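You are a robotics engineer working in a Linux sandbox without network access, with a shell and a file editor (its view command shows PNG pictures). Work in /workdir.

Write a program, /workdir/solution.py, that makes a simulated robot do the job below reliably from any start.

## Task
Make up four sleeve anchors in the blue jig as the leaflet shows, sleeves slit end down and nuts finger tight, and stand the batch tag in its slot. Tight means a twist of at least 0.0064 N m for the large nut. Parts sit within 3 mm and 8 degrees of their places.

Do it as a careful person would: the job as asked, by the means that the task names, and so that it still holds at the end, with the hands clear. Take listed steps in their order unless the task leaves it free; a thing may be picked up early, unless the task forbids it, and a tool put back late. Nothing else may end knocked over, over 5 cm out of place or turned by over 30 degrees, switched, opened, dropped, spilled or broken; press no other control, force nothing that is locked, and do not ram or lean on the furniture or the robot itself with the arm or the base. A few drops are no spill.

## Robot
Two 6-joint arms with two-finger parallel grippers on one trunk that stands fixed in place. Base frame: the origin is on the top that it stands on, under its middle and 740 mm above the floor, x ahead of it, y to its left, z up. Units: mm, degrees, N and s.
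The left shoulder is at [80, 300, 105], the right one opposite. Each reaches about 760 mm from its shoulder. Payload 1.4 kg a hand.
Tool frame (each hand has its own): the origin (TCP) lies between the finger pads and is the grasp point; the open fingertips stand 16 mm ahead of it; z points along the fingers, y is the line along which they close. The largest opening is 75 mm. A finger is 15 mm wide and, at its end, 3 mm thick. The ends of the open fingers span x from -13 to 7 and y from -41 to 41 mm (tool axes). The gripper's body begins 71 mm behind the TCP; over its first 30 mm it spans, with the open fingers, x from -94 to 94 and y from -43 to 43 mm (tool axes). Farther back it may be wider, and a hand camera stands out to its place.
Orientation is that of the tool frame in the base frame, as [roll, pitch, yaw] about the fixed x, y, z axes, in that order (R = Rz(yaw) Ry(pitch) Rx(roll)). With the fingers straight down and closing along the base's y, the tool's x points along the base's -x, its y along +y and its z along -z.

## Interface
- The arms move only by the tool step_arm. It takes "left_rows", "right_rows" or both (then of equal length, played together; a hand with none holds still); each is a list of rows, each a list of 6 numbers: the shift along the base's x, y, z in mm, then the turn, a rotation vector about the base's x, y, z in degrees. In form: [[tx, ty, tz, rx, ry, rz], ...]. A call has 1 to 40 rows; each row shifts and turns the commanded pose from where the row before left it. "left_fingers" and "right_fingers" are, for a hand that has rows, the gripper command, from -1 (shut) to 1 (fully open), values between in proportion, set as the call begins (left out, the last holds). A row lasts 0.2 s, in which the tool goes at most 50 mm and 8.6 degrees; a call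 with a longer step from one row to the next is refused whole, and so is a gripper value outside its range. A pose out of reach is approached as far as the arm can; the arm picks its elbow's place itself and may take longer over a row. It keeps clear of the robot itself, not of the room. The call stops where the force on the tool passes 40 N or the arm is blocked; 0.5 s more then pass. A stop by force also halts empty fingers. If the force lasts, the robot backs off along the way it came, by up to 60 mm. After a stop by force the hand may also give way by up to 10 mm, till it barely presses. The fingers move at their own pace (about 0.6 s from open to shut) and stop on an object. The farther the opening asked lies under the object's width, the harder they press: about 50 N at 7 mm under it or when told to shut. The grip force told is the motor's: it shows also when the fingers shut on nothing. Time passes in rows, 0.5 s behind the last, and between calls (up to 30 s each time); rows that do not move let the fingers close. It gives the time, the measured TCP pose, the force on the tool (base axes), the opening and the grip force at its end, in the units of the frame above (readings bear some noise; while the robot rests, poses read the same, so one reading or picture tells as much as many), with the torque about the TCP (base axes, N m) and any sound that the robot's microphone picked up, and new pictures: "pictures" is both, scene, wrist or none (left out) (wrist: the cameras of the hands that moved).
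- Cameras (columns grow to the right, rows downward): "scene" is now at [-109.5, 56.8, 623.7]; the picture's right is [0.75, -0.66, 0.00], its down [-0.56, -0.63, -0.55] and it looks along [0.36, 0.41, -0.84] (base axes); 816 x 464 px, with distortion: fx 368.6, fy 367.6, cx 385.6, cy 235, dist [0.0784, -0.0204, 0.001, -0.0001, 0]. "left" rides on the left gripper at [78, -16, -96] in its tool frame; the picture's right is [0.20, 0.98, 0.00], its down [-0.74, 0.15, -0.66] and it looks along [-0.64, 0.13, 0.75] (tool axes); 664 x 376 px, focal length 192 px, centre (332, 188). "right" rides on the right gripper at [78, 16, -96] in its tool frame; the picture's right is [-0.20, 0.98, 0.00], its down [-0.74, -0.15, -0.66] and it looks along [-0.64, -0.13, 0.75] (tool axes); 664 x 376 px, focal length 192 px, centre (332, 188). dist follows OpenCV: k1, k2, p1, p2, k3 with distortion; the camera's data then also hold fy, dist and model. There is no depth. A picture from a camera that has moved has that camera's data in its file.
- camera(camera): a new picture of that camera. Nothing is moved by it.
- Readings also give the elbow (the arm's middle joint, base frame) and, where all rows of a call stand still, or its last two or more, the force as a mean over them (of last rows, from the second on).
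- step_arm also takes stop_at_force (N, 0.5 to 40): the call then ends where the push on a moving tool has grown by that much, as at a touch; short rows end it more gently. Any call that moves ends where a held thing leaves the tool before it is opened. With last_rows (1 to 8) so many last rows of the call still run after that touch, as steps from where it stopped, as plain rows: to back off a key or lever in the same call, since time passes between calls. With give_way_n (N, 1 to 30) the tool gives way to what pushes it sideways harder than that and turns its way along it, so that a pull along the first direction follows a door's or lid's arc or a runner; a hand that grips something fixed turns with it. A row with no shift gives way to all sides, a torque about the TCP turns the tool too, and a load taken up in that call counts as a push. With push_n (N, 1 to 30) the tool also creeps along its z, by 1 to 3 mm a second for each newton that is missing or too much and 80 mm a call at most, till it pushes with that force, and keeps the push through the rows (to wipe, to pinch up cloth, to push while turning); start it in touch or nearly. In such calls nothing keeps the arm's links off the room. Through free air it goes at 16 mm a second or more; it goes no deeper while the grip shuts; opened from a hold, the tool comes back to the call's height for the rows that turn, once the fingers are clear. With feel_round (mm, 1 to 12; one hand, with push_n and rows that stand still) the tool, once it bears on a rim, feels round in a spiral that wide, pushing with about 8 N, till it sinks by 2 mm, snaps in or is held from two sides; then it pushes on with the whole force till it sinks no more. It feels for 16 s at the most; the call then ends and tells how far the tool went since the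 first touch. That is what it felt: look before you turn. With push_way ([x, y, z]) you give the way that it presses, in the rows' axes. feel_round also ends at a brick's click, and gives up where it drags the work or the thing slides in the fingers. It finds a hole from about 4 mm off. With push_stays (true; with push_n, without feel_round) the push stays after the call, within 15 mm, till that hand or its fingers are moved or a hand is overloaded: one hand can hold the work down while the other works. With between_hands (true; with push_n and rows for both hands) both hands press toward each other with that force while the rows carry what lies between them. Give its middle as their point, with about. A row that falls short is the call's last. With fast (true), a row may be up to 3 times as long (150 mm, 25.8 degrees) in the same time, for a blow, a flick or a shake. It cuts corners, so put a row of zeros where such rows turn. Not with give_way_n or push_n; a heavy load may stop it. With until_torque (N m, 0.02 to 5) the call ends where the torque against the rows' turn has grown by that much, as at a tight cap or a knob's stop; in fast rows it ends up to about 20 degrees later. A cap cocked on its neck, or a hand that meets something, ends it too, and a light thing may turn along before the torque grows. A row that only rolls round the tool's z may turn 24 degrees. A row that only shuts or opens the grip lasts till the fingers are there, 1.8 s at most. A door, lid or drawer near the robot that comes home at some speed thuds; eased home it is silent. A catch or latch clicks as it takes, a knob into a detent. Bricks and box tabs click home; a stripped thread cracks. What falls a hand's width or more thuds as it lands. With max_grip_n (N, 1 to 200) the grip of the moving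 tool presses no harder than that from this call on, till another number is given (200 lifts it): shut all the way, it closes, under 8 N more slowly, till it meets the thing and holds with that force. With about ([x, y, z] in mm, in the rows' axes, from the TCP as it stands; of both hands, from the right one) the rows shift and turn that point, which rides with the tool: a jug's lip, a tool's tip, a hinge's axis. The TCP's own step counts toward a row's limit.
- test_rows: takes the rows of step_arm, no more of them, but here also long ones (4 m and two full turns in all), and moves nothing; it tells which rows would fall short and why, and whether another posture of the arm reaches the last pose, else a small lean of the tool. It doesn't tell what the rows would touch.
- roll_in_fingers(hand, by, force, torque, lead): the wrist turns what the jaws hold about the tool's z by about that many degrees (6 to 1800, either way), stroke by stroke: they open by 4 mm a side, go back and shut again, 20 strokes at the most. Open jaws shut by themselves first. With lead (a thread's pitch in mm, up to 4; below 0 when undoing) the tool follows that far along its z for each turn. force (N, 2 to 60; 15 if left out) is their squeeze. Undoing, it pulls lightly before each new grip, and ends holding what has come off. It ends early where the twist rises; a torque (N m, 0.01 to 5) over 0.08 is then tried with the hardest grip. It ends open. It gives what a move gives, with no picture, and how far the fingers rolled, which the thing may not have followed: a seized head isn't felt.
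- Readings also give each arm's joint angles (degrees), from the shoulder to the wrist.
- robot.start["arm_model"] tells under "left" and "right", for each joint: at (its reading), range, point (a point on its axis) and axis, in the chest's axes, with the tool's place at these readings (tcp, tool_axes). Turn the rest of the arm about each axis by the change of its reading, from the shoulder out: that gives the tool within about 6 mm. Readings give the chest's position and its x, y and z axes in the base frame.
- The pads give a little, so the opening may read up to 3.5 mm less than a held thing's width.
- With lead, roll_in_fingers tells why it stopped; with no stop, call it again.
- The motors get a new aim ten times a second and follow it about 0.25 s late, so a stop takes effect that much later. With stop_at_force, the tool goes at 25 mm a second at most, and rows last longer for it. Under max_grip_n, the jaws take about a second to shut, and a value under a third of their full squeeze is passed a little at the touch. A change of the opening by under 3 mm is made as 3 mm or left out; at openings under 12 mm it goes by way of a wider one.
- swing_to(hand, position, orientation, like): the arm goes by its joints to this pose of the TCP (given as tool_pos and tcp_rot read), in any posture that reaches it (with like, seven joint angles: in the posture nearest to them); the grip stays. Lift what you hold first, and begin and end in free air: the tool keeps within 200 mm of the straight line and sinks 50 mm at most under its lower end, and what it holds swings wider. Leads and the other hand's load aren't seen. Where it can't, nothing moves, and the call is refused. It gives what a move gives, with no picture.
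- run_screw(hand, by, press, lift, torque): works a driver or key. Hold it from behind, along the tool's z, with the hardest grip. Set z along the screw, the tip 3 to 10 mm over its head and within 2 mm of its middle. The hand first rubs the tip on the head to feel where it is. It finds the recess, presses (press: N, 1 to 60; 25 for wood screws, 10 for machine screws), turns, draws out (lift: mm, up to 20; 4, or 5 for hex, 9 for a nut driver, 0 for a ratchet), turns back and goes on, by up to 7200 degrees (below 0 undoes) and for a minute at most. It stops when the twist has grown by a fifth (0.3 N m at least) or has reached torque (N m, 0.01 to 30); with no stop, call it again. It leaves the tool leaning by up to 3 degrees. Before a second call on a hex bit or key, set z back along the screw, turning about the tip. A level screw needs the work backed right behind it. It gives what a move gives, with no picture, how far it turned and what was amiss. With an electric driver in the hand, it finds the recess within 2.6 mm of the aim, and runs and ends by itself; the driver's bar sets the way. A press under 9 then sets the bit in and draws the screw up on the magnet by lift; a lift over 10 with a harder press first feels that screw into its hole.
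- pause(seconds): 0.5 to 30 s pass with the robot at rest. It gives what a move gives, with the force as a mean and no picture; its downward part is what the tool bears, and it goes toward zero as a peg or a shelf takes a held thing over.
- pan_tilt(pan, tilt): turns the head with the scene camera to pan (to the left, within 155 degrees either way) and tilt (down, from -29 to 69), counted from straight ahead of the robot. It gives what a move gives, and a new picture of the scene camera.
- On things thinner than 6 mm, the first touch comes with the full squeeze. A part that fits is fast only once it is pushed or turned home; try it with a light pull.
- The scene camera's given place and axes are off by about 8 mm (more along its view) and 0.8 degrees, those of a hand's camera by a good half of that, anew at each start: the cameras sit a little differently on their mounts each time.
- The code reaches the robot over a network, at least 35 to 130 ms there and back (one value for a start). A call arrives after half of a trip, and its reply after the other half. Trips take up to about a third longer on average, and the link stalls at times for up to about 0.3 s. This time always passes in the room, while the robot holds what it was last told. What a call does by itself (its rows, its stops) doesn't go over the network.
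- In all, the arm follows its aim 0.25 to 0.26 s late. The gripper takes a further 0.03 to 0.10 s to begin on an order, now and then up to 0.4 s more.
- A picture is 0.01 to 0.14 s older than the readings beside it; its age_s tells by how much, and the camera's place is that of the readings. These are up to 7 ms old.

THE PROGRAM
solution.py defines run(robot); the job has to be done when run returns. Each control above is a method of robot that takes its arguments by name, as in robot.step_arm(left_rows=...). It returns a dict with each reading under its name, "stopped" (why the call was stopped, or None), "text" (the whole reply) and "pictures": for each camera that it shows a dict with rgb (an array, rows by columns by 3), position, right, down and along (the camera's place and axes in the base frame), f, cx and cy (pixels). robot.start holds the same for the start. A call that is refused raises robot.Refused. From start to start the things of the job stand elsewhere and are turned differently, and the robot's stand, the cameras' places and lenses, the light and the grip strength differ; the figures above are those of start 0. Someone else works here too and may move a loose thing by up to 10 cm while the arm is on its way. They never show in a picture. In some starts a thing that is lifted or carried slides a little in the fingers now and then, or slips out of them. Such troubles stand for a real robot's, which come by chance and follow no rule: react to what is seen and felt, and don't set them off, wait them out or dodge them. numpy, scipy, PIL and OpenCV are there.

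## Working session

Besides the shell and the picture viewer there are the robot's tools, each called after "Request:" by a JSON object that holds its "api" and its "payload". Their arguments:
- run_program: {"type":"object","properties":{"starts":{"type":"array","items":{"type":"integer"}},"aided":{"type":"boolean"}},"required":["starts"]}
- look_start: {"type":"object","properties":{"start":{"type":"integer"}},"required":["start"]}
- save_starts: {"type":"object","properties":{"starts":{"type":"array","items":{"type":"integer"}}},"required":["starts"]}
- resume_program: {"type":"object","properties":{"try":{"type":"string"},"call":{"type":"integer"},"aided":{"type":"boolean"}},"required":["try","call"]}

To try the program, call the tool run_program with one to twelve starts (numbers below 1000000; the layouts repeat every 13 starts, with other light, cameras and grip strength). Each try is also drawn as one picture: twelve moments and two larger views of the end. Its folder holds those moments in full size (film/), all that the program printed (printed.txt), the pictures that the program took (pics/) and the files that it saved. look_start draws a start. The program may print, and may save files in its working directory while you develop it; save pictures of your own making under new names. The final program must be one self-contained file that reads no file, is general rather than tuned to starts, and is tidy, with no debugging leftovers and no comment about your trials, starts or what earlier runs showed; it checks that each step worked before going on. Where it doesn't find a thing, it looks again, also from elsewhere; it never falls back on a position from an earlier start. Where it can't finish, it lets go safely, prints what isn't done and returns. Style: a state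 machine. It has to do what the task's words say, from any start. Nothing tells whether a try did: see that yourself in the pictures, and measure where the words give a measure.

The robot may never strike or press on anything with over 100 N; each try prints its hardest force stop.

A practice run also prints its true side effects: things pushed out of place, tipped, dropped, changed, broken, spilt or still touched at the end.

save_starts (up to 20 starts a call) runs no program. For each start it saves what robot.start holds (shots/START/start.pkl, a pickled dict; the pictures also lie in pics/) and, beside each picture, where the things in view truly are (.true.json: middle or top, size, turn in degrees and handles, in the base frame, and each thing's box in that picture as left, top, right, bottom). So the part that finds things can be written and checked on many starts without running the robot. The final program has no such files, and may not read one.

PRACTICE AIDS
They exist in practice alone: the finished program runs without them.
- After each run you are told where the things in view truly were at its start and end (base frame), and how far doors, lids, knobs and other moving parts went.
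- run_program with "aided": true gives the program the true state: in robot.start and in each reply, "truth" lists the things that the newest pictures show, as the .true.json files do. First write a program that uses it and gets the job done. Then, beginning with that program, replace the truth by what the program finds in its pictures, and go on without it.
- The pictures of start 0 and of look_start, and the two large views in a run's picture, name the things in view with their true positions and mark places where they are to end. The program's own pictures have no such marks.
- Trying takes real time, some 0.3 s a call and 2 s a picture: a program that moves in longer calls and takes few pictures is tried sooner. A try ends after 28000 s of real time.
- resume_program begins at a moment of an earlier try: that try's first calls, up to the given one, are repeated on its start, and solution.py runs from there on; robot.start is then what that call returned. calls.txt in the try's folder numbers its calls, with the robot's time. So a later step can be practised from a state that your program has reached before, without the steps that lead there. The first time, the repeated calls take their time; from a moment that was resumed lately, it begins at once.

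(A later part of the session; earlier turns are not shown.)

```bash
cd /workdir && cat src/g_eye.py src/g_search.py
```

```text
# ---------------------------------------------------------------- the hand's camera

HOUSING_IN_VIEW = [Box([-95, -75, -100], [10, 75, -66])]


class Eye:
    """Takes pictures with the hand's camera and keeps the world and the held part up to date."""

    def __init__(self, hand):
        self.hand, self.arm, self.world, self.stock = hand, hand.arm, hand.world, hand.stock
        self.picture = self.bare = None

    def look(self, block=None, tag=''):
        """Take in the newest picture. Returns how well that block was seen where it is expected."""
        world, hand = self.world, self.hand
        if "left" not in self.arm.reply["pictures"]:
            hand.follow([], free=False, look=True)
        picture = self.picture = Picture(self.arm.reply["pictures"]["left"])
        world.moved()
        text, before = f'  [{self.arm.robot.n}] {tag}:', world.tool()[:3, 3]  # dev
        if hand.kind is None and self.arm.width > 25:
            fingers = world.see_fingers(picture)
            text += f' h{fingers.score * 100:.0f}'  # dev
        tool = world.view("hand", world.x)
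        picture.cover(world.fingers() + HOUSING_IN_VIEW, tool, 1)
        self.bare = copy(picture)
        picture.cover(world.fingers() + HOUSING_IN_VIEW, tool, 3)
        if hand.kind:
            picture.cover([hand.kind.bulk], tool @ hand.held, 5)
        score = 0.0
        if block in world.found:
            fit = world.track(picture, block, self.stock.shapes(block))
            score = fit.score * (fit.count >= 60)
            text += f' {block} {fit.score * 100:.0f}/{fit.count}'  # dev
        note(text, 'shift', world.tool()[:3, 3] - before)  # dev
        keep(tag=tag, x=world.x, P=world.P, command=self.arm.command, sag=self.arm.sag, held=hand.held, kind=hand.kind and hand.kind.name, kept=deepcopy(self.stock.kept), fitted=deepcopy(self.stock.fitted))  # dev
        return score

    def find(self, block):
        """Whether the block is in the newest picture, where it was or anywhere else."""
        world, shapes = self.world, self.stock.shapes(block)
        known = world.measure(self.picture, block, shapes, world.x, world.P, ()) if block in world.found else None
        fit = world.find(self.picture, block, shapes, 0.42 if known is None else max(0.42, known.score + 0.08))
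        note('    find', block, known and (round(known.score, 2), known.count), fit and (round(fit.score, 2), fit.count), world.x[world.PLACES[block]])  # dev
        if fit is None and known is not None:
            fit = world.track(self.picture, block, shapes)
        keep(x=world.x, P=world.P)  # dev
        return fit is not None and fit.score > 0.42 and fit.count > 100

    def gauge(self):
        """Measure where the part sits in the fingers. Returns whether it was seen there."""
        hand, kind = self.hand, self.hand.kind
        picture = self.bare.only_green() if kind is TAG else self.bare
        tool = self.world.view("hand", self.world.x)
        spread = spread_about(kind.grip, (0.6, 0.25, 1.0), (0.4, 1.5, 2 if kind is NUT else 0.1))
        fit = picture.fit(kind.outline, tool @ hand.taken @ pose(z=(inv(hand.taken) @ hand.held)[2, 3]), spread)
        slides = np.arange(-4, (kind.bulk.corners[:, 2].max() + 16 - kind.grip), 2)
        other = best_fit(picture, kind.outline, [tool @ hand.taken @ pose(z=-s) for s in slides], spread)
        note(f'    gauge {fit.score:.2f}/{fit.count} {worth(fit):.0f}', six(inv(tool @ hand.taken) @ fit.pose), f'other {other.score:.2f}/{other.count} {worth(other):.0f}', six(inv(tool @ hand.taken) @ other.pose), truth_of(self))  # dev
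        if worth(other) > worth(fit) + 3:
            fit = other
        if fit.score > 0.42:
            hand.held = inv(tool) @ fit.pose
        return fit.score > 0.42

    def measure(self, kind, block, guesses, around=()):
        """Fit of a part that has about one of these poses in a block, and the pose at which it is seen."""
        picture = self.bare.only_green() if kind is TAG else self.bare
        view = self.world.view(block, self.world.x)
        spread = spread_about(0, (0.7, 0.7, 0.6), {"nut": (0.4, 0.4, 2), "tag": (2, 2, 1)}.get(kind.name, (0.4, 0.4, 0.1)))
        fit = best_fit(picture, [*kind.outline, *around], [view @ guess for guess in guesses], spread)
        return fit, inv(view) @ fit.pose


# ---------------------------------------------------------------- stray parts

def unit(v):
    return v / (norm(v, axis=-1, keepdims=True) + 1e-9)


def halves(radius, z):
    points, along = circle(0, 0, z, radius, 10)
    return [(points[k:k + 5], along[k:k + 5]) for k in (0, 5)]


# What a stray part is looked for by, about its middle and with x towards the camera: groups of edges that must
# all be seen, and points that have its colour.
SKETCHES = {
    "bolt": ([line([0, y, -50], [0, y, 50], 10) for y in (5.8, -5.8)], line([0, 0, -50], [0, 0, 50], 6)[0]),
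    "sleeve": ([line([0, y, -38], [0, y, 38], 10) for y in (8, -8)], line([0, 0, -36], [0, 0, 36], 6)[0]),
    "washer": (halves(11.9, 1) + [circle(0, 0, 1, 6.6, 10)], circle(0, 0, 1, 9.2, 6)[0]),
    "nut": ([circle(0, 0, 5, 5.8, 10), circle(0, 0, 4, 10, 10)], circle(0, 0, 5, 8, 6)[0]),
    "tag": ([line([-25, 0, z], [25, 0, z], 5) for z in (28, -28)] + [line([x, 0, -28], [x, 0, 28], 5) for x in (25, -25)],
            np.array([[x, 0, z] for x in (-21, 0, 21) for z in (-24, 24)], float))}


class Sighting:
    """A picture reduced to the edges that the known things do not explain."""

    def __init__(self, picture, world, stock, kind):
        self.picture, self.kind, self.back = picture, kind, np.float32(inv(world.camera()))
        known, foreign = copy(picture), picture.green < -0.06
        for block in BLOCKS:
            shapes, view = stock.shapes(block), world.view(block, world.x)
            foreign &= picture.silhouette(shapes, view) == 0
            known.cover([shape for shape in shapes if isinstance(shape, (Rod, Screen))], view, 1)
            for u, v in picture.visible(shapes, view)[1]:
                cv2.circle(known.clear, (round(u), round(v)), 2, 0, -1)
        known.clear *= ~self.bulky(foreign, world.camera())
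        slope = cv2.Sobel(picture.smooth, -1, 1, 0) + 1j * cv2.Sobel(picture.smooth, -1, 0, 1)
        doubled = (slope ** 2).sum(2) / 64
        doubled *= np.clip((abs(doubled) ** 0.5 - 2.5) / 7, 0, 1) / (abs(doubled) + 1e-6)
        colour = picture.green > 0.1 if kind is TAG else (picture.green < -0.06) & (picture.warm > -0.1) & (picture.light > -1.1)
        self.layers = np.float32(np.dstack([doubled.real, doubled.imag, np.ones_like(colour), colour]) * known.clear[..., None])

    def bulky(self, foreign, camera):
        """The pixels in and about patches that are too broad to be a part."""
        v, u = np.indices(foreign.shape)
        rays = np.dstack([(np.dstack([u, v]) - self.picture.centre) / self.picture.f, np.ones(u.shape)])
        millimetres = camera[2, 3] / np.maximum(-rays @ camera[2, :3], 0.05) / self.picture.f
        core = cv2.distanceTransform(np.uint8(foreign), cv2.DIST_L2, 3) * millimetres > 15
        return cv2.distanceTransform(np.uint8(~core), cv2.DIST_L2, 3) < 20 / millimetres + 2

    def blur(self, pixels):
        self.map = cv2.GaussianBlur(self.layers, (0, 0), pixels)
        self.gain = (1 + (pixels / 1.6) ** 2) ** 0.5

    def support(self, middles, axes, sides):
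        """How much speaks for the part at each of many poses; nothing where they are hidden."""
        edges, inside = SKETCHES[self.kind.name]
        R = self.back[:3, :3].T
        middles, axes = middles @ R + self.back[:3, 3], axes @ R
        sides = sides @ R if self.kind is TAG else unit(np.cross(middles, axes))
        frames = np.stack([np.cross(sides, axes), sides, axes], 1)

        def read(points):
            seen = np.float32(points) @ frames + middles[:, None]
            rays = seen[..., :2] / np.maximum(seen[..., 2:], 1)
            return rays, self.picture.sample(self.map, rays * self.picture.f + self.picture.centre, cv2.BORDER_CONSTANT)

        groups = []
        for points, along in edges:
            (rays, value), along = read(points), np.float32(along) @ frames
            u, v = np.moveaxis(along[..., :2] - rays * along[..., 2:], -1, 0)
            edge = (value[..., 0] * (v * v - u * u) - value[..., 1] * 2 * u * v) / (u * u + v * v + 0.02)
            groups.append((np.minimum(self.gain * edge, value[..., 2]) - 0.25 * value[..., 2]).mean(1))
        value = read(inside)[1]
        return (np.min(groups, 0) + np.mean(groups, 0)) / 2 + 0.7 * (value[..., 3] - 0.9 * value[..., 2]).mean(1)


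class Search:
    """Finds the pose of a stray part by trying very many and breeding the best."""

    def __init__(self, world, kind):
        self.world, self.kind, self.random = world, kind, np.random.default_rng(0)
        self.sightings, self.length = [], kind.bulk.corners[:, 2].max()

    def ground(self, points):
        """Height of the table or the block under each point."""
        height = np.zeros(points.shape[:-1])
        for block, (box, *_) in BLOCKS.items():
            local = apply(inv(self.world.place(block)), points)
            height += box.high[2] * (abs(local[..., :2]) < box.high[:2]).all(-1)
        return height

    def resting(self, middles, axes, sides):
        """Height at which the part's middle comes to rest when it is turned that way."""
        wide = self.kind.bulk.corners[:, 0].max()
        steps = np.linspace(-0.5, 0.5, 7) * self.length
        points = middles[:, None] + axes[:, None] * steps[:, None]
        below = wide * (abs(np.cross(sides, axes)[:, 2]) if self.kind is TAG else np.sqrt(1.000001 - axes[:, 2] ** 2))
        return (self.ground(points) - axes[:, 2:] * steps).max(1) + below

    def scatter(self, near, count):
        """Poses about a place: most of them lying or standing plainly, the others leaning."""
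        random, rod = self.random, self.kind in (BOLT, SLEEVE)
        middles = np.c_[near[:2] + random.normal(0, 1, (count, 2)) * random.choice([30, 70, 110], (count, 1)), np.zeros(count)]
        plain = random.choice([0, 90], count, p=(0.3, 0.7) if rod else (0.6, 0.4) if self.kind is TAG else (1, 0))
        tilt = np.radians(np.where(random.random(count) < (0.3 if rod else 0.6), plain, random.uniform(0, 90 if rod else 60, count)))
        way = random.uniform(0, 2 * np.pi, count)
        axes = np.c_[np.sin(tilt) * np.cos(way), np.sin(tilt) * np.sin(way), np.cos(tilt)]
        sides = np.cross(np.c_[-np.sin(way), np.cos(way), np.zeros(count)], axes)
        middles[:, 2] = self.resting(middles, axes, sides) - rod * (tilt < 0.8) * random.uniform(0, 26, count)
        return np.float32([middles, axes, sides])

    def vary(self, poses, size):
        middles, axes, sides = poses
        shift, turn, roll = self.random.normal(0, size, poses.shape)
        axes = unit(axes + turn * 1.5 / max(self.length, 20))
        sides = unit(np.cross(np.cross(axes, sides + roll / 30), axes))
        return np.float32([middles + shift + axes * roll[:, :1] * self.length / 40, axes, sides])

    def scores(self, poses):
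        total = np.zeros(poses.shape[1])
        for k in range(0, len(total), 10000):
            total[k:k + 10000] = sum(sighting.support(*poses[:, k:k + 10000]) for sighting in self.sightings)
        afloat = poses[0, :, 2] - self.resting(*poses)
        return total - 0.02 * np.maximum(0, afloat - 12) - 0.05 * np.maximum(0, -afloat - (27 if self.length > 70 else 3))

    def best(self, near):
        """The likeliest pose of the part's foot, and how much speaks for it."""
        poses = self.scatter(near, 600000 if self.kind in (BOLT, SLEEVE) else 200000)
        for blur, count, size in ((2.5, 3000, 2.5), (2, 1000, 2), (1.5, 300, 1.2), (1, 100, 0.7), (0.7, 30, 0.4), (0.7, 1, 0)):
            for sighting in self.sightings:
                sighting.blur(blur)
            scores = self.scores(poses)
            kept = poses[:, np.argsort(-scores)[:count]]
            poses = np.concatenate([kept] + [self.vary(kept, size) for _ in range(30)], 1)
        middle, axis, side = kept[:, 0]
        return frame([np.cross(side, axis), side, axis], middle - axis * self.length / 2), scores.max()
```

```bash
cd /workdir && cat src/h_job.py dev/hook.py; ls src dev
```

```text
# ---------------------------------------------------------------- the job

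ANCHORS = [(0, HOLES[k]) for k in (2, 1, 3, 0)]
ORDER = [(kind, place) for kind in STACK for place in ANCHORS] + [(TAG, tuple(SLOT.mean(0)[:2]))]
FIRST_LOOK = {"jig": (170, 0), "rack": (260, -55), "board": (260, 65)}        # distance and bearing
JIG_VIEWS = ((-10, 150, 0, -50), (0, 150, 0, 45), (0, 190, 22, 20), (10, 150, 0, 0))
NUDGES = ((0, 0), (0, 0), (1.3, 0), (-1.3, 0), (0, 1.3), (0, -1.3), (0, 0))
TIGHT = 0.0064         # N m


class GiveUp(Exception):
    """This step cannot be done."""


class Job:
    """The state machine. Each state is a method that returns the next one."""

    def __init__(self, robot):
        self.arm, self.stock = Arm(robot), Stock()
        self.world = World(self.arm)
        self.hand = Hand(self.arm, self.world, self.stock)
        self.eye = Eye(self.hand)
        self.todo, self.failures = list(ORDER), 0
        self.kind = self.place = self.spot = self.grip = self.lean = self.turn = None

    def run(self):
        state = self.survey
        while state:
            note(state.__name__.upper(), self.kind and self.kind.name, self.place, 't', self.arm.reply['time'])  # dev
            try:
                state = state()
            except Dropped:
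                note('DROPPED', self.arm.reply['text'][:1500])  # dev
                state = self.lost
            except Stopped as why:
                note('STOPPED', why)  # dev
                state = self.recover
            except GiveUp as why:
                print(f"Stopping: {why}.")
                state = self.finish

    # ------------------------------------------------------------ finding things

    def survey(self):
        hand = self.hand
        hand.travel(hand.overlook(260, 0))
        self.seek("jig")
        for (bearing, *view), fingers in zip(JIG_VIEWS, (0.3, 0.3, 0, 0)):
            middle = self.world.place("jig")[:3, 3]
            hand.travel(hand.polar(np.clip(hand.radius(middle) + 15, 170, 200), hand.bearing(middle) + bearing, *view),
                        left_fingers=fingers, look=True)
            self.eye.look("jig", 'survey')
        self.seek("board")
        self.seek("rack")
        return self.choose

    def seek(self, block):
        """Look for a block from one place after another."""
        hand, (radius, bearing) = self.hand, FIRST_LOOK[block]
        if block in self.world.found:
            bearing = hand.bearing(self.world.place(block)[:3, 3])
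        for offset in (0, -30, 30, -60, 60, -90, 90):
            for distance in (radius, 190, 320) if abs(bearing + offset) < 110 else ():
                hand.travel(hand.overlook(distance, bearing + offset), look=True)
                self.eye.look(None, 'seek')
                if self.eye.find(block):
                    return
        raise GiveUp(f"the {block} was not found")

    def choose(self):
        if not self.todo:
            return self.finish
        self.kind, self.place = self.todo[0]
        if not self.stock.kept[self.kind.name]:
            raise GiveUp(f"no {self.kind.name} is left")
        holder = self.world.place(self.kind.holder)
        self.spot = min(self.stock.kept[self.kind.name], key=lambda spot: self.hand.radius(apply(holder, [*spot, 0])))
        return self.approach

    # ------------------------------------------------------------ taking a part

    def kept_part(self, yaw=None):
        """Pose of the chosen part in its holder."""
        return self.world.place(self.kind.holder) @ pose(*self.spot, self.kind.foot, rz=90 if yaw is None else yaw)

    def plan_grip(self, part, period):
        """The most upright grip that reaches the part, can lift it and touches nothing else."""
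        hand, kind = self.hand, self.kind
        point, balls = apply(part, [0, 0, kind.grip]), hand.obstacles()
        bearing = hand.bearing(point)
        turns = wrap(heading(part[:2, 0]) - bearing, period) + period * np.array([0, 1, -1]) if period \
            else np.array([0, 20, -20, 40, -40, 60, -60])
        balls = balls[norm(balls[:, :2] - point[:2], axis=1) > (30 if kind is TAG else 14)]
        for lean in kind.leans:
            for turn in sorted(turns[abs(turns) < 100], key=abs):
                grip = hand_pose(point, bearing + turn, lean)
                if hand.clearance(grip, balls, kind.opening, tips=False) > 6 \
                        and hand.allows([pose(z=kind.lift - kind.foot) @ grip, grip], 10 + 3 * self.failures):
                    note('    grip lean', lean, 'turn', turn, 'r', norm(point[:2] - hand.foot), 'gap', hand.clearance(grip, balls, kind.opening, tips=False))  # dev
                    return grip, lean
        raise GiveUp(f"the {kind.name} is out of reach")

    def approach(self):
        hand, eye, kind = self.hand, self.eye, self.kind
        middle = self.world.place(kind.holder)[:3, 3]
        radius = np.clip(hand.radius(middle) - 55, 200, 310)
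        hand.travel(hand.polar(radius, hand.bearing(middle), 165, 12), left_fingers=kind.opening / 37.5 - 1, look=True)
        eye.look(None, kind.name + ' watch')
        if not eye.find(kind.holder):
            self.seek(kind.holder)
        period, yaw = {"nut": 60, "tag": 180}.get(kind.name), None
        for _ in range(2 if kind is NUT else 1):
            grip, self.lean = self.plan_grip(self.kept_part(yaw), period)
            hand.travel(hand.highest(grip, kind.bulk.corners[:, 2].max() + 30 - kind.grip), look=True)
            if eye.look(kind.holder, kind.name + ' above') < 0.42:
                return self.retry
            if kind is NUT and yaw is None:
                fit, seen = eye.measure(NUT, "board", [pose(*self.spot, NUT.foot, rz=a) for a in range(0, 60, 5)])
                yaw = heading(seen[:2, 0])
                note('    nut yaw', yaw, fit.score, six(seen)[:3], (90 + 13 * (3 - PEGS.index(self.spot[0])) + 30) % 60)  # dev
        self.grip = inv(self.world.place(kind.holder)) @ grip
        self.grip[:3, 3] = *self.spot, kind.foot + kind.grip
        return self.take

    def take(self):
        hand, kind = self.hand, self.kind
        holder = self.world.place(kind.holder)
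        hand.slide(pose(z=4) @ holder @ self.grip, step=8, stop_at_force=15)
        hand.settle(holder @ self.grip, within=0.8, tries=2)
        self.eye.look(kind.holder, kind.name + ' around')
        holder = self.world.place(kind.holder)
        hand.settle(holder @ self.grip, within=0.9, tries=3)
        hand.set_fingers(0, rest=5, max_grip_n=200)
        if not kind.widths[0] < self.arm.width < kind.widths[1]:
            note('    BAD WIDTH', self.arm.width)  # dev
            hand.set_fingers(kind.opening)
            return self.recover
        tool = self.world.tool()
        hand.kind, hand.held = kind, inv(tool) @ pose(*self.kept_part()[:3, 3], rz=heading(-tool[:2, 0]))
        hand.held[1, 3] = 0
        hand.taken = hand.held
        self.stock.kept[kind.name].remove(self.spot)
        return self.lift

    def lift(self):
        hand, kind = self.hand, self.kind
        start = self.world.tool()
        hand.slide(pose(z=min(32, kind.lift - kind.foot)) @ start, step=6, free=False, rest=0)
        hand.slide(hand.highest(start, max(kind.lift, kind.mouth) + 20 - kind.foot), step=20, look=True)
        self.eye.look(None, kind.name + ' lifted')
        self.eye.gauge()
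        return self.carry

    # ------------------------------------------------------------ fitting it

    def over(self, z, nudge=(0, 0), out=0):
        """The tool's pose that holds the part upright with its foot at that height over its place."""
        point = apply(self.world.place("jig"), [*np.add(self.place, nudge), z])
        point[:2] += out * (point[:2] - self.hand.foot) / self.hand.radius(point)
        return self.hand.carrying(pose(*point, rz=heading(self.world.place("jig")[:2, 0]) + self.turn))

    def plan_turn(self):
        """Choose from which side the hand comes to the jig."""
        hand, kind, jig = self.hand, self.kind, self.world.place("jig")
        ahead = wrap(hand.bearing(apply(jig, [*self.place, 0])) - heading(jig[:2, 0]))
        if kind is TAG:
            turns = sorted((90, -90), key=lambda turn: abs(turn - ahead))
        elif kind is NUT:
            turns = ahead + np.array([30, 50, 70])
        else:
            sides = (42, -46, 30, 56, -60, 75, -75) if ahead < 2 else (-46, 42, -60, 56, 30, -75, 75)
            turns = ahead + np.array((0,) * int(self.lean < 14) + sides)
        for room in (10, 5, 0):
            for self.turn in turns:
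                if hand.allows([self.over(kind.mouth + 16), self.over(kind.seat - 5)], room):
                    note('    turn', self.turn - ahead, 'room', room, 'r', hand.radius(apply(jig, [*self.place, 0])))  # dev
                    return
        raise GiveUp(f"the place of the {kind.name} is out of reach")

    def carry(self):
        hand, kind = self.hand, self.kind
        self.plan_turn()
        hand.travel(hand.highest(self.over(kind.mouth + 15, out=55), 10 if kind.mouth > 50 else 35), look=True)
        self.eye.look("jig", kind.name + ' near')
        if not self.eye.gauge():
            note('    NOT SEEN')  # dev
        return self.aim

    def aim(self):
        hand, kind = self.hand, self.kind
        hand.slide(self.over(kind.mouth + 16), look=True)
        self.eye.look("jig", kind.name + ' high')
        self.eye.gauge()
        hand.slide(self.over(kind.mouth + 5), step=5)
        hand.settle(self.over(kind.mouth + 5), hand.held[:3, 3], tries=3)
        self.eye.look("jig", kind.name + ' hover')
        self.eye.gauge()
        return self.insert

    def lower(self, heights, nudge=(0, 0), step=6):
        """Lower the part through these heights until it rests on something. Returns its foot's height."""
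        for z in heights:
            self.hand.slide(self.over(z, nudge), step=step, free=False, rest=0)
            foot = self.hand.part()[:3, 3]
            note('    down', z, 'err', foot - apply(self.over(z) @ self.hand.held, [0, 0, 0]))  # dev
            if foot[2] > z + 3.5:
                break
        return foot[2]

    def insert(self):
        hand, kind, nudge = self.hand, self.kind, NUDGES[self.failures % len(NUDGES)]
        hand.settle(self.over(kind.mouth + 4, nudge), hand.held[:3, 3])
        foot = self.lower(kind.mouth + np.array([2, 0, -2, -5, -8]), nudge)
        if kind is NUT:
            return self.start_thread if abs(foot - kind.mouth) < 4 else self.recover
        return self.seat if foot < kind.mouth - 4 else self.recover

    def seat(self):
        hand, kind = self.hand, self.kind
        stages = {60, 42, 37, 33} if kind is SLEEVE else set()
        stages |= set(kind.seat + np.array([10, 3, -1, -5, -10, -15, -20]))
        foot = self.lower(sorted((z for z in stages if z < hand.part()[2, 3] - 3), reverse=True))
        for nudge in NUDGES[2:]:
            if foot > kind.seat + 2.5:
                foot = self.lower([foot - 5, kind.seat - 5], nudge)
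        note('    seated', foot, kind.seat)  # dev
        hand.slide(self.over(foot), free=False, rest=0)
        self.let_go()
        return self.check

    def let_go(self):
        self.hand.kind = None
        self.hand.set_fingers(self.kind.opening)
        self.stock.fitted[self.kind.name].append(self.place)

    def inspect(self):
        """Rise clear of the anchors and measure the part just fitted: its fit and its pose in the jig."""
        hand, kind, tool, jig = self.hand, self.kind, self.world.tool(), self.world.place("jig")
        hand.slide(hand.highest(tool, (100 if kind is TAG else 142) - tool[2, 3]), step=10, look=kind is not TAG)
        turns = [pose(rz=a) for a in range(0, 60 if kind is NUT else 1, 10)]
        if kind is TAG:
            hand.travel(hand_pose(apply(jig, [*self.place, 100]), heading(jig[:2, 0]), 12), look=True)
            turns = [pose(z=28, rx=a) @ pose(z=-28, rz=-90) for a in range(-24, 25, 4)]
        self.eye.look("jig", kind.name + ' check')
        around = [Rod(0, 0, radius, -kind.seat, top - kind.seat, "")
                  for radius, top in {"bolt": [(23, 35)], "sleeve": [(23, 35), (6, 108)], "washer": [(6, 108)]}.get(kind.name, [])]
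        guesses = [pose(*self.place, kind.seat + z) @ turn for z in np.arange(-2, 20, 1.5) for turn in turns]
        fit, seen = self.eye.measure(kind, "jig", guesses, around)
        note(f'    inspect {fit.score:.2f}/{fit.count}', six(seen) - [*self.place, kind.seat, 0, 0, 0], truth_at(self, kind, apply(self.world.place('jig'), [*self.place, kind.seat + 20])))  # dev
        return fit, seen

    def check(self):
        self.inspect()
        return self.done

    def done(self):
        self.todo.pop(0)
        self.failures = 0
        return self.choose

    # ------------------------------------------------------------ running a nut down

    def axis(self):
        return apply(self.world.place("jig"), [*self.place, 0])[:2]

    def start_thread(self):
        hand, tool = self.hand, self.world.tool()
        yaw, point = heading(-tool[:2, 0]), np.r_[self.axis(), tool[2, 3]]
        hand.spin((point - [0, 0, 4], point - [0, 0, 4.6]), (yaw, yaw - 120), self.lean, step=12)
        hand.slide(pose(z=point[2] - 0.6 - self.world.tool()[2, 3]) @ self.world.tool(), free=False, rest=0)
        self.let_go()
        return self.run_down

    def run_down(self):
        fit, seen = self.inspect()
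        if seen[2, 3] < NUT.seat + 5:
            return self.tighten
        winder = Winder(self.hand, self.axis(), min(seen[2, 3], NUT.mouth - 0.6))
        winder.begin()
        for stroke in range(int((winder.height - NUT.seat) / winder.PITCH * 2)):
            if stroke:
                winder.turn_back()
            winder.turn(4 if stroke < 2 else 1, 20)
            winder.let_go()
        return self.retry

    def tighten(self):
        winder, twists = Winder(self.hand, self.axis(), NUT.seat + 1), []
        winder.begin()
        for stroke in range(3):
            if stroke:
                winder.turn_back()
            winder.turn(10, 200)
            loaded = self.hand.twist(8)
            winder.ease()
            winder.let_go()
            twists.append(loaded - self.hand.twist(8))
            note('    twist', loaded * 100, twists[-1] * 100)  # dev
        return self.check

    # ------------------------------------------------------------ troubles, and the end

    def retry(self):
        self.failures += 1
        if self.failures > 8:
            raise GiveUp(f"the {self.kind.name} could not be fitted")
        if self.place in self.stock.fitted[self.kind.name]:
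            return self.run_down if self.kind is NUT else self.check
        return self.carry if self.hand.kind else self.choose

    def recover(self):
        tool = self.world.tool()
        self.hand.slide(self.hand.highest(tool, 25 if self.hand.kind else max(0, 142 - tool[2, 3])), step=8, free=False)
        return self.retry

    def lost(self):
        self.hand.kind = None
        self.hand.follow([], rest=10, look=True, left_fingers=0)  # dev
        self.eye.look(None, 'lost')  # dev
        note(self.arm.reply.get('truth'))  # dev
        raise GiveUp(f"the {self.kind.name} was dropped")

    def finish(self):
        for kind, place in self.todo:
            print(f"Not done: the {kind.name} at {place[1]:.0f} mm along the jig.")
        try:
            tool = self.world.tool()
            self.hand.slide(self.hand.highest(tool, max(0, 145 - tool[2, 3])))
            self.hand.travel(self.hand.polar(290, 0, 185, 15), look=True)
            self.eye.look("jig", 'end')  # dev
        except (Stopped, Dropped):
            print("The hand could not be parked.")


def run(robot):
    robot = Spy(robot)  # dev
    try:  # dev
        Job(robot).run()  # dev
    finally:  # dev
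        dump()  # dev
    return  # dev
    Job(robot).run()

# ---- development logging
import pickle, time
np.set_printoptions(precision=2, suppress=True, linewidth=220)
DEV = open('dev.txt', 'w'); LOG = []
def note(*a):
    DEV.write(' '.join(f'{v:.2f}' if isinstance(v, (float, np.floating)) else str(v) for v in a) + '\n'); DEV.flush()
class Spy:
    def __init__(s, robot):
        s.robot, s.start, s.Refused, s.n = robot, robot.start, robot.Refused, 0
        LOG.append(dict(n=0, call='start', kw={}, reply=s.strip(robot.start)))
    @staticmethod
    def strip(r):
        r = dict(r); r['pictures'] = {k: {a: b for a, b in v.items() if a != 'rgb'} for k, v in r.get('pictures', {}).items()}
        return r
    def __getattr__(s, name):
        def call(**kw):
            s.n += 1
            r = getattr(s.robot, name)(**kw)
            LOG.append(dict(n=s.n, call=name, kw=kw, reply=s.strip(r)))
            return r
        return call
def keep(**kw): LOG[-1].setdefault('dev', {}).update({k: (v.copy() if hasattr(v, 'copy') else v) for k, v in kw.items()})
def dump(): pickle.dump(LOG, open('log.pkl', 'wb'))
from copy import deepcopy
NAMES={'bolt':'long anchor bolt','sleeve':'long slit sleeve','washer':'large washer','nut':'large nut','tag':'batch tag'}
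def truth_at(obj,kind,p):
    ts=[t for t in obj.arm.reply.get('truth',[]) if t['name']==NAMES[kind.name]]
    t=min(ts,key=lambda t:norm(np.array(t['centre'])-p),default=None)
    return '' if t is None or norm(np.array(t['centre'])-p)>60 else ('TRUTH',t['centre'],t['yaw'],t['tilt'])
def truth_of(eye):
    k=eye.hand.kind; c=apply(eye.hand.part(),[0,0,k.bulk.corners[:,2].max()/2]); t=truth_at(eye,k,c)
    return t and ('TRUTH',(np.array(t[1])-c).round(1).tolist(),t[3])
dev:
an2.py
ba.py
base0.py
dry.py
e1.py
e2.py
e3.py
e4.py
hook.py
lib.py
off.py
replay.py
sheet.py
strays.py
sum.sh
t1.py
t10.py
t11.py
t12.py
t13.py
t14.py
t15.py
t16.py
t17.py
t18.py
t19.py
t2.py
t20.py
t21.py
t22.py
t23.py
t24.py
t25.py
t26.py
t27.py
t3.py
t4.py
t5.py
t6.py
t7.py
view.py
vis0.py
x0.py
x1.py
x2.py
x3.py
x4.py
x5.py
x6.py
x7.py
x8.py

src:
a_geo.py
b_vis.py
c_arm.py
d_world.py
e_parts.py
f_hand.py
g_eye.py
g_search.py
h_job.py
```

```bash
cd /workdir && cat dev/x6.py dev/x8.py dev/dry.py dev/sum.sh dev/strays.py dev/t27.py dev/off.py dev/lib.py; ls runs
```

```text
def _short(self):
    self.inspect()
    return self.done
Job.run_down = _short

def _lost(self):
    hand=self.hand; hand.kind=None; p=self.world.tool()[:3,3]
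    hand.follow([], rest=10, look=True, left_fingers=0); self.eye.look(None,'lost')
    hand.slide(hand.highest(self.world.tool(), max(0,150-p[2])))
    for dr,db in ((-40,0),(-40,20),(-40,-20),(-110,0)):
        hand.travel(hand.overlook(np.clip(hand.radius(p)+dr,170,340),hand.bearing(p)+db),look=True); self.eye.look(None,'lost')
    note([(t['centre'],t['yaw'],t['tilt']) for t in self.arm.reply.get('truth',[]) if t['name']==NAMES[self.kind.name]])
    last=[pl for k,pl in self.todo if k is self.kind][-1]
    self.todo=[(k,pl) for k,pl in self.todo if pl!=last]
    return self.choose
Job.lost=_lost

def run(robot):
    robot=Spy(robot); J=Job(robot); hand=J.hand; rng=np.random.default_rng(int(abs(robot.start['left_tool_pos'][0]*1000+robot.start['left_tool_pos'][1]*10)))
    try:
        J.survey()
        for kind in (NUT,WASHER,TAG,NUT,WASHER,SLEEVE,BOLT,SLEEVE,BOLT):
            try:
                J.todo=[(kind,ANCHORS[rng.integers(4)] if kind is not TAG else ORDER[-1][1])]; J.choose()
                if J.approach()!=J.take or J.take()!=J.lift: note('SKIP'); continue
                start=J.world.tool(); mode=rng.choice(['lift','lift','way','jig'])
                hand.slide(pose(z=min(32, kind.lift - kind.foot)) @ start, step=6, free=False, rest=0)
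                z=rng.uniform(55,125) if mode=='lift' else 128
                hand.slide(hand.highest(start,z-kind.foot),step=20)
                if mode!='lift':
                    J.plan_turn(); a=J.world.tool(); b=hand.highest(J.over(kind.mouth+15,out=55*(mode=='way')),10)
                    q=hand.joints(b,0.5); s=rng.uniform(.3,.8) if mode=='way' else 1
                    hand.travel(J.world.tool(q=J.arm.q+(q-J.arm.q)*s))
                note('DROP',kind.name,mode,hand.part()[:3,3]); hand.kind=None; hand.set_fingers(kind.opening,rest=10)
                hand.slide(hand.highest(J.world.tool(),max(0,150-J.world.tool()[2,3])))
            except (Stopped,Dropped,GiveUp) as e:
                note('EXC',repr(e)); hand.kind=None; hand.set_fingers(35); hand.slide(hand.highest(J.world.tool(),max(0,150-J.world.tool()[2,3])))
        hand.set_fingers(0)
        for k,b in enumerate(range(-90,100,30)):
            for r in (180,260,330)[::1-2*(k%2)]:
                try: hand.travel(hand.overlook(r,b),look=True); J.eye.look(None,'grid')
                except Stopped: pass
    finally: dump()
import sys,os,pickle,glob,json,time
os.makedirs('/workdir/tmp/dry',exist_ok=True); os.chdir('/workdir/tmp/dry')
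exec(compile(open('/workdir/solution.py').read(),'/workdir/solution.py','exec'))
from scipy.spatial.transform import Rotation as Rot
def blocks(s):
    T=json.load(open(glob.glob(f'/workdir/shots/{s}/pics/*scene.true.json')[0]))['things']
    for f in glob.glob(f'/workdir/shots/{s}/pics/*left.true.json'): T+=json.load(open(f))['things']
    tag=[t for t in T if 'tag' in t['name']][0]; yaw=tag['yaw']-90; board=(*apply(pose(*tag['centre'][:2],rz=yaw),[120,0,0])[:2],yaw)
    P=np.unique([t['centre'][:2] for t in T if 'bolt' in t['name']]+[t['centre'][:2] for t in T if 'sleeve' in t['name']],axis=0); yaw=[t for t in T if 'bolt' in t['name']][0]['yaw']-90
    L=apply(pose(rz=-yaw),np.c_[P,P[:,0]*0]); c=(L.max(0)+L.min(0))/2; rack=(*apply(pose(rz=yaw),c)[:2],yaw)
    return rack,board,len(P)
class Fake:
    Refused=Exception
    def __init__(s,start):
        s.start=start; s.arm=Arm(s); s.T=s.arm.reading.copy(); s.q=s.arm.q; s.t=0; s.w=75; s.minm=99; s.gap={}
    def test_rows(s,left_rows): assert norm(np.array(left_rows)[:,3:],axis=1).sum()<720; return {'text':'','pictures':{}}
    def step_arm(s,left_rows,left_fingers=None,fast=False,**kw):
        assert 0<len(left_rows)<=40,len(left_rows)
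        for r in left_rows:
            assert norm(r[:3])<=50*(1+2*fast) and norm(r[3:])<=8.6*(1+2*fast),(r,fast)
            p=s.T[:3,3]+r[:3]; s.T=pose(0,0,0,*r[3:])@s.T; s.T[:3,3]=p; s.q=s.arm.chain.inverse(s.T,s.q); s.t+=.2
            s.minm=min(s.minm,s.arm.chain.margin(s.q))
        s.t+=.7
        if left_fingers is not None: s.w=(left_fingers+1)*37.5 or np.mean(J.kind.widths)
        if J.kind and 'jig' in J.world.found:
            b=J.hand.obstacles(); b=b[norm(b[:,:2]-s.T[:2,3],axis=1)>25]; k=J.hand.kind; J.hand.kind=None; g=J.hand.clearance(s.T,b,s.w,False); J.hand.kind=k; s.gap[J.kind.name]=min(s.gap.get(J.kind.name,99),round(g))
        a=np.zeros(7); a[JOINTS]=s.q
        return {'left_tcp_rot':Rot.from_matrix(s.T[:3,:3]).as_euler('xyz',True),'left_tool_pos':s.T[:3,3].copy(),'left_gripper_width':s.w,'left_ft_force':[0,0,0],'left_wrist_torque':[0,0,0.03*(s.w<22)],'left_joint angles':a,'stopped':None,'text':'','time':s.t,'pictures':{}}
FRICTION=1e-6
Eye.look=lambda s,b=None,t='':1; Eye.gauge=lambda s:True
def find(s,b): s.world.found.add(b); return True
Eye.find=find
def measure(s,kind,block,guesses,around=()):
    part=guesses[0].copy()
    if block=='jig': part=pose(*J.place,kind.seat+(10 if kind is NUT and J.failures==0 else 0))
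    return Fit(0,0,0,.8,50),part@pose(rz=np.random.uniform(0,60)*(kind is NUT))
Eye.measure=measure
low=Job.lower
def lower(s,heights,*a,**k):
    floor=s.kind.mouth if s.kind is NUT else s.kind.seat
    return low(s,[max(z,floor) for z in heights],*a,**k)
Job.lower=lower
for s in (map(int,sys.argv[1:]) if sys.argv[1:] else range(13)):
    st=pickle.load(open(f'/workdir/shots/{s}/start.pkl','rb')); rack,board,n=blocks(s); F=Fake(st); DEV=open(f'dev{s}.txt','w'); LOG.clear(); J=Job(Spy(F))
    J.world.x[23:32]=np.r_[{4:(165,160),6:(226,212),8:(210,211)}.get(s,(201+14*(s%2),308)),0,rack,board]; t0=time.time(); J.run(); DEV.close(); txt=open(f'dev{s}.txt').read().split('\n')
    print(s,n,'todo',len(J.todo),'t %.0f'%F.t,'calls',J.arm.robot.n,'cpu %.0f'%(time.time()-t0),'margin %.1f'%F.minm,'stops',sum('STOPPED' in l for l in txt),'gaps',sorted(float(l.split()[-1]) for l in txt if 'travel' in l)[:4],F.gap,'legs',[sum(f'legs {k}' in l for l in txt) for k in (1,2,3)])
    print('    ',' '.join(f"{l.split()[2]}/{float(l.split()[4]):.0f}" for l in txt if 'grip lean' in l))
#!/bin/bash
# summary of troubles in runs
for d in "$@"; do echo "== $d"; grep -E "HEAL|RECOVER|STOPPED|DROPPED|BAD|NOT SEEN|RETAKE|LOST|sound" $d/dev.txt | cut -c1-200 | head -${N:-12}
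python3 - $d <<'P'
import sys,re,numpy as np
L=open(sys.argv[1]+'/dev.txt').read().split('\n'); kind=None; g={}; ins={}; tw=[]; seat={}; fnd=[]; jig=[]
for l in L:
    if l.startswith('APPROACH'): kind=l.split()[1]
    m=re.match(r'\s+gauge (\S+)/(\d+) \S+ \[(.*?)\] other (\S+)/(\d+) \S+ \[(.*?)\]',l)
    if m:
        z=float(m[3].split()[2]); g.setdefault(kind,[]).append(max(float(m[1]),float(m[4])))
        if abs(z)>3 or abs(float(m[6].split()[2]))>4: print('   slide',kind,l[:200])
    m=re.match(r'\s+inspect (\S+)/(\d+) \[(.*?)\](.*)',l)
    if m: ins.setdefault(kind,[]).append(f'{m[1]}:{float(m[3].split()[2]):.1f}'+(m[3]+m[4] if kind=='tag' else ''))
    m=re.match(r'\s+twist (\S+) (\S+)',l)
    if m: tw.append(float(m[2]))
    m=re.match(r'\s+seated (\S+) (\S+)',l)
    if m: seat.setdefault(kind,[]).append(round(float(m[1])-float(m[2]),1))
    m=re.search(r' jig (\d+)/(\d+)',l)
    if m and int(m[2])>=60: jig.append(int(m[1]))
    m=re.search(r' (rack|board) (\d+)/(\d+)',l)
    if m and int(m[3])>=60: fnd.append(int(m[2]))
print('   gauge min',{k:min(v) for k,v in g.items()},'jig',sorted(jig)[:3],'holder',sorted(fnd)[:3]); print('   inspect',ins); print('   seat',seat); print('   twist',tw)
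P
done
exec(open('/workdir/dev/lib.py').read())
STR=[(26,'bolt',(212,24,70)),(26,'washer',(119,573,24)),(26,'tag',(239,517,5)),(26,'nut',(143,604,19)),(28,'bolt',(147,93,59)),(28,'bolt',(288,464,7)),(28,'sleeve',(135,-76,8)),(28,'sleeve',(170,-111,8)),(28,'tag',(128,493,28)),(28,'washer',(216,339,35)),
(32,'tag',(160,472,24)),(32,'washer',(97,414,1)),(32,'washer',(155,446,20)),(35,'bolt',(182,60,70)),(35,'bolt',(235,94,70)),(35,'sleeve',(181,-237,8)),(35,'washer',(152,536,15)),(35,'nut',(121,567,19)),(37,'bolt',(119,28,40)),(37,'nut',(164,375,5)),(37,'tag',(201,519,28)),
(38,'bolt',(158,238,25)),(38,'nut',(123,503,19)),(38,'nut',(221,113,41)),(38,'sleeve',(221,-105,27)),(38,'tag',(51,589,25)),(38,'washer',(310,197,1))]
RUNS={s:Run(f'022_start{s}') for s in (26,28,32,35,37,38)}
def views(s,p):
    R=RUNS[s]; out=[]
    for n in R.looks('grid'):
        d=R.by[n]; 
        if not hasattr(R,'W'): R.world(n)
        R.arm.read(d['reply']); R.W.x=d['dev']['x']; c=apply(inv(R.W.camera()),p); uv=192*c[:2]/c[2]+[332,188]
        if c[2]>0 and 40<uv[0]<624 and 20<uv[1]<170: out.append((norm(c),n,uv))
    return sorted(out,key=lambda v:v[0])
if __name__=='__main__':
    ims=[];lab=[]
    for s,k,p in STR:
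        v=views(s,p)
        if not v: print('none',s,k); continue
        _,n,uv=v[0]; im=RUNS[s].reply(n)['pictures']['left']['rgb']; c=np.clip(uv.astype(int),45,[619,331]); ims.append(crop(im,(c[0]-45,c[1]-45,90,90),2.5)); lab.append(f'{s} {k} {len(v)}')
    sheet(ims,'/workdir/tmp/a.png',7,lab)
import sys; sel=sys.argv[1:]; __name__='x'
exec(open('/workdir/dev/strays.py').read())
ims=[];lab=[]; rng=np.random.default_rng(1)
for s,k,p in STR:
    near=np.array(p)+rng.normal(0,35,3)
    if sel and k not in sel: continue
    R=RUNS[s]; kind=K[k]; v=views(s,p)[:3]; S=None; t0=time.time(); pics=[]
    for _,n,uv in v:
        W,pic,d=R.world(n); stock=Stock(); stock.kept=d['kept']; pic.cover(W.fingers()+HOUSING_IN_VIEW,W.view('hand',W.x),3)
        for b in BLOCKS: W.track(pic,b,stock.shapes(b))
        S=S or Search(W,kind); S.sightings.append(Sighting(pic,W,stock,kind)); pics.append((pic,inv(W.camera())))
    X,sc=S.best(near); c=apply(X,[0,0,S.length/2]); tilt=np.degrees(np.arccos(X[2,2]))
    print(s,k,p,len(v),'score %.2f'%sc,'err',c-p,'tilt %.0f'%tilt,'t %.1f'%(time.time()-t0),'' if norm(c-p)<20 else 'WRONG')
    for pic,B in pics[:2]: ims.append(zoom(pic,[(kind.outline,B@X)],apply(B,c),2,45)); lab.append(f'{s} {k}')
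sheet(ims,'/workdir/tmp/a.png',8,lab)
import sys,pickle,glob,time,os,json; sys.path[:0]=['/workdir/dev','/workdir']
import numpy as np
from sheet import sheet, plot
np.set_printoptions(precision=2,suppress=True,linewidth=200)
note=keep=lambda *a,**k:None
truth_at=truth_of=lambda *a:''
from copy import deepcopy
for f in sorted(glob.glob('/workdir/src/[a-y]_*.py')): exec(compile(open(f).read(),f,'exec'))
def draw(pic,items,s=2):
    im=cv2.resize(pic.rgb,None,fx=s,fy=s,interpolation=cv2.INTER_CUBIC)
    for k,(shapes,T) in enumerate(items):
        for p in pic.visible(shapes,T)[1]: cv2.circle(im,tuple(((p+.5)*s*16-8).round().astype(int).tolist()),16,[(255,0,0),(255,255,0),(0,255,255),(255,0,255)][k%4],-1,cv2.LINE_AA,4)
    return im
def zoom(pic,items,point,s=6,h=35):
    c=np.clip(pic.project(point).astype(int),h,np.array([664,376])-h); return draw(pic,items,s)[(c[1]-h)*s:(c[1]+h)*s,(c[0]-h)*s:(c[0]+h)*s]
class FakeRobot:
    def __init__(s,start): s.start=start
K={k.name:k for k in (*STACK,TAG)}
exec(open('/workdir/dev/off.py').read())
from PIL import Image
class Run:
    def __init__(s,name):
        s.dir=sorted(glob.glob(f'/workdir/runs/{name}*'))[0]; s.L=pickle.load(open(s.dir+'/log.pkl','rb')); s.by={d['n']:d for d in s.L}
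        s.files={}
        for cam in ('left','scene','right'):
            for n,f in zip([d['n'] for d in s.L if cam in d['reply']['pictures']],sorted(glob.glob(f'{s.dir}/pics/*_{cam}.png'),key=lambda f:int(f.split('/')[-1].split('_')[0]))): s.files[n,cam]=f
    def reply(s,n):
        r=dict(s.by[n]['reply']); r['pictures']={k:dict(v,rgb=np.array(Image.open(s.files[n,k]).convert('RGB'))) for k,v in r['pictures'].items()}; return r
    def looks(s,word=''): return [d['n'] for d in s.L if word in d.get('dev',{}).get('tag','\0') and 'dev' in d and 'tag' in d['dev']]
    def world(s,n):
        if not hasattr(s,'W'): s.arm=Arm(FakeRobot(s.reply(0))); s.W=World(s.arm); s.W.found={'hand','jig','rack','board'}
        r=s.reply(n); s.arm.read(r); d=s.by[n]['dev']; s.W.x,s.W.P=d['x'].copy(),d['P'].copy(); return s.W,Picture(r['pictures']['left']),d
def crop(im,box,s):
    x,y,w,h=box; return cv2.resize(im[y:y+h,x:x+w],None,fx=s,fy=s,interpolation=cv2.INTER_CUBIC)
def series(name):
    R=Run(name); arm=Arm(FakeRobot(R.L[0]['reply'])); T=arm.reading.copy(); C=[arm.q];Q=[arm.q];N=[0];F=[0]
    for e in R.L[1:]:
        if e['call']=='test_rows': continue
        if e['call']!='step_arm' or 'reach' in e['reply']['text'] or e['reply']['stopped']: break
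        for r in e['kw']['left_rows']:
            p=T[:3,3]+r[:3]; T=pose(0,0,0,*r[3:])@T; T[:3,3]=p
        arm.read(e['reply']); C.append(arm.chain.inverse(T,arm.q)); Q.append(arm.q); N.append(len(e['kw']['left_rows'])); F.append(e['reply']['left_ft_force'][2])
    return map(np.array,(C,Q,N,F))
002_start1
003_start0
004_start1
005_start1
006_start1
007_start0
007_start11
007_start3
007_start6
007_start9
008_start4
009_start0
010_start1
011_start1
012_start1
013_start1
014_start1
015_start1
016_start1
017_start0
018_start2
019_start3
019_start4
019_start5
019_start6
019_start7
019_start8
020_start1
021_start16
021_start17
021_start19
021_start21
021_start22
021_start23
021_start24
021_start25
022_start26
022_start28
022_start32
022_start35
022_start37
022_start38
```

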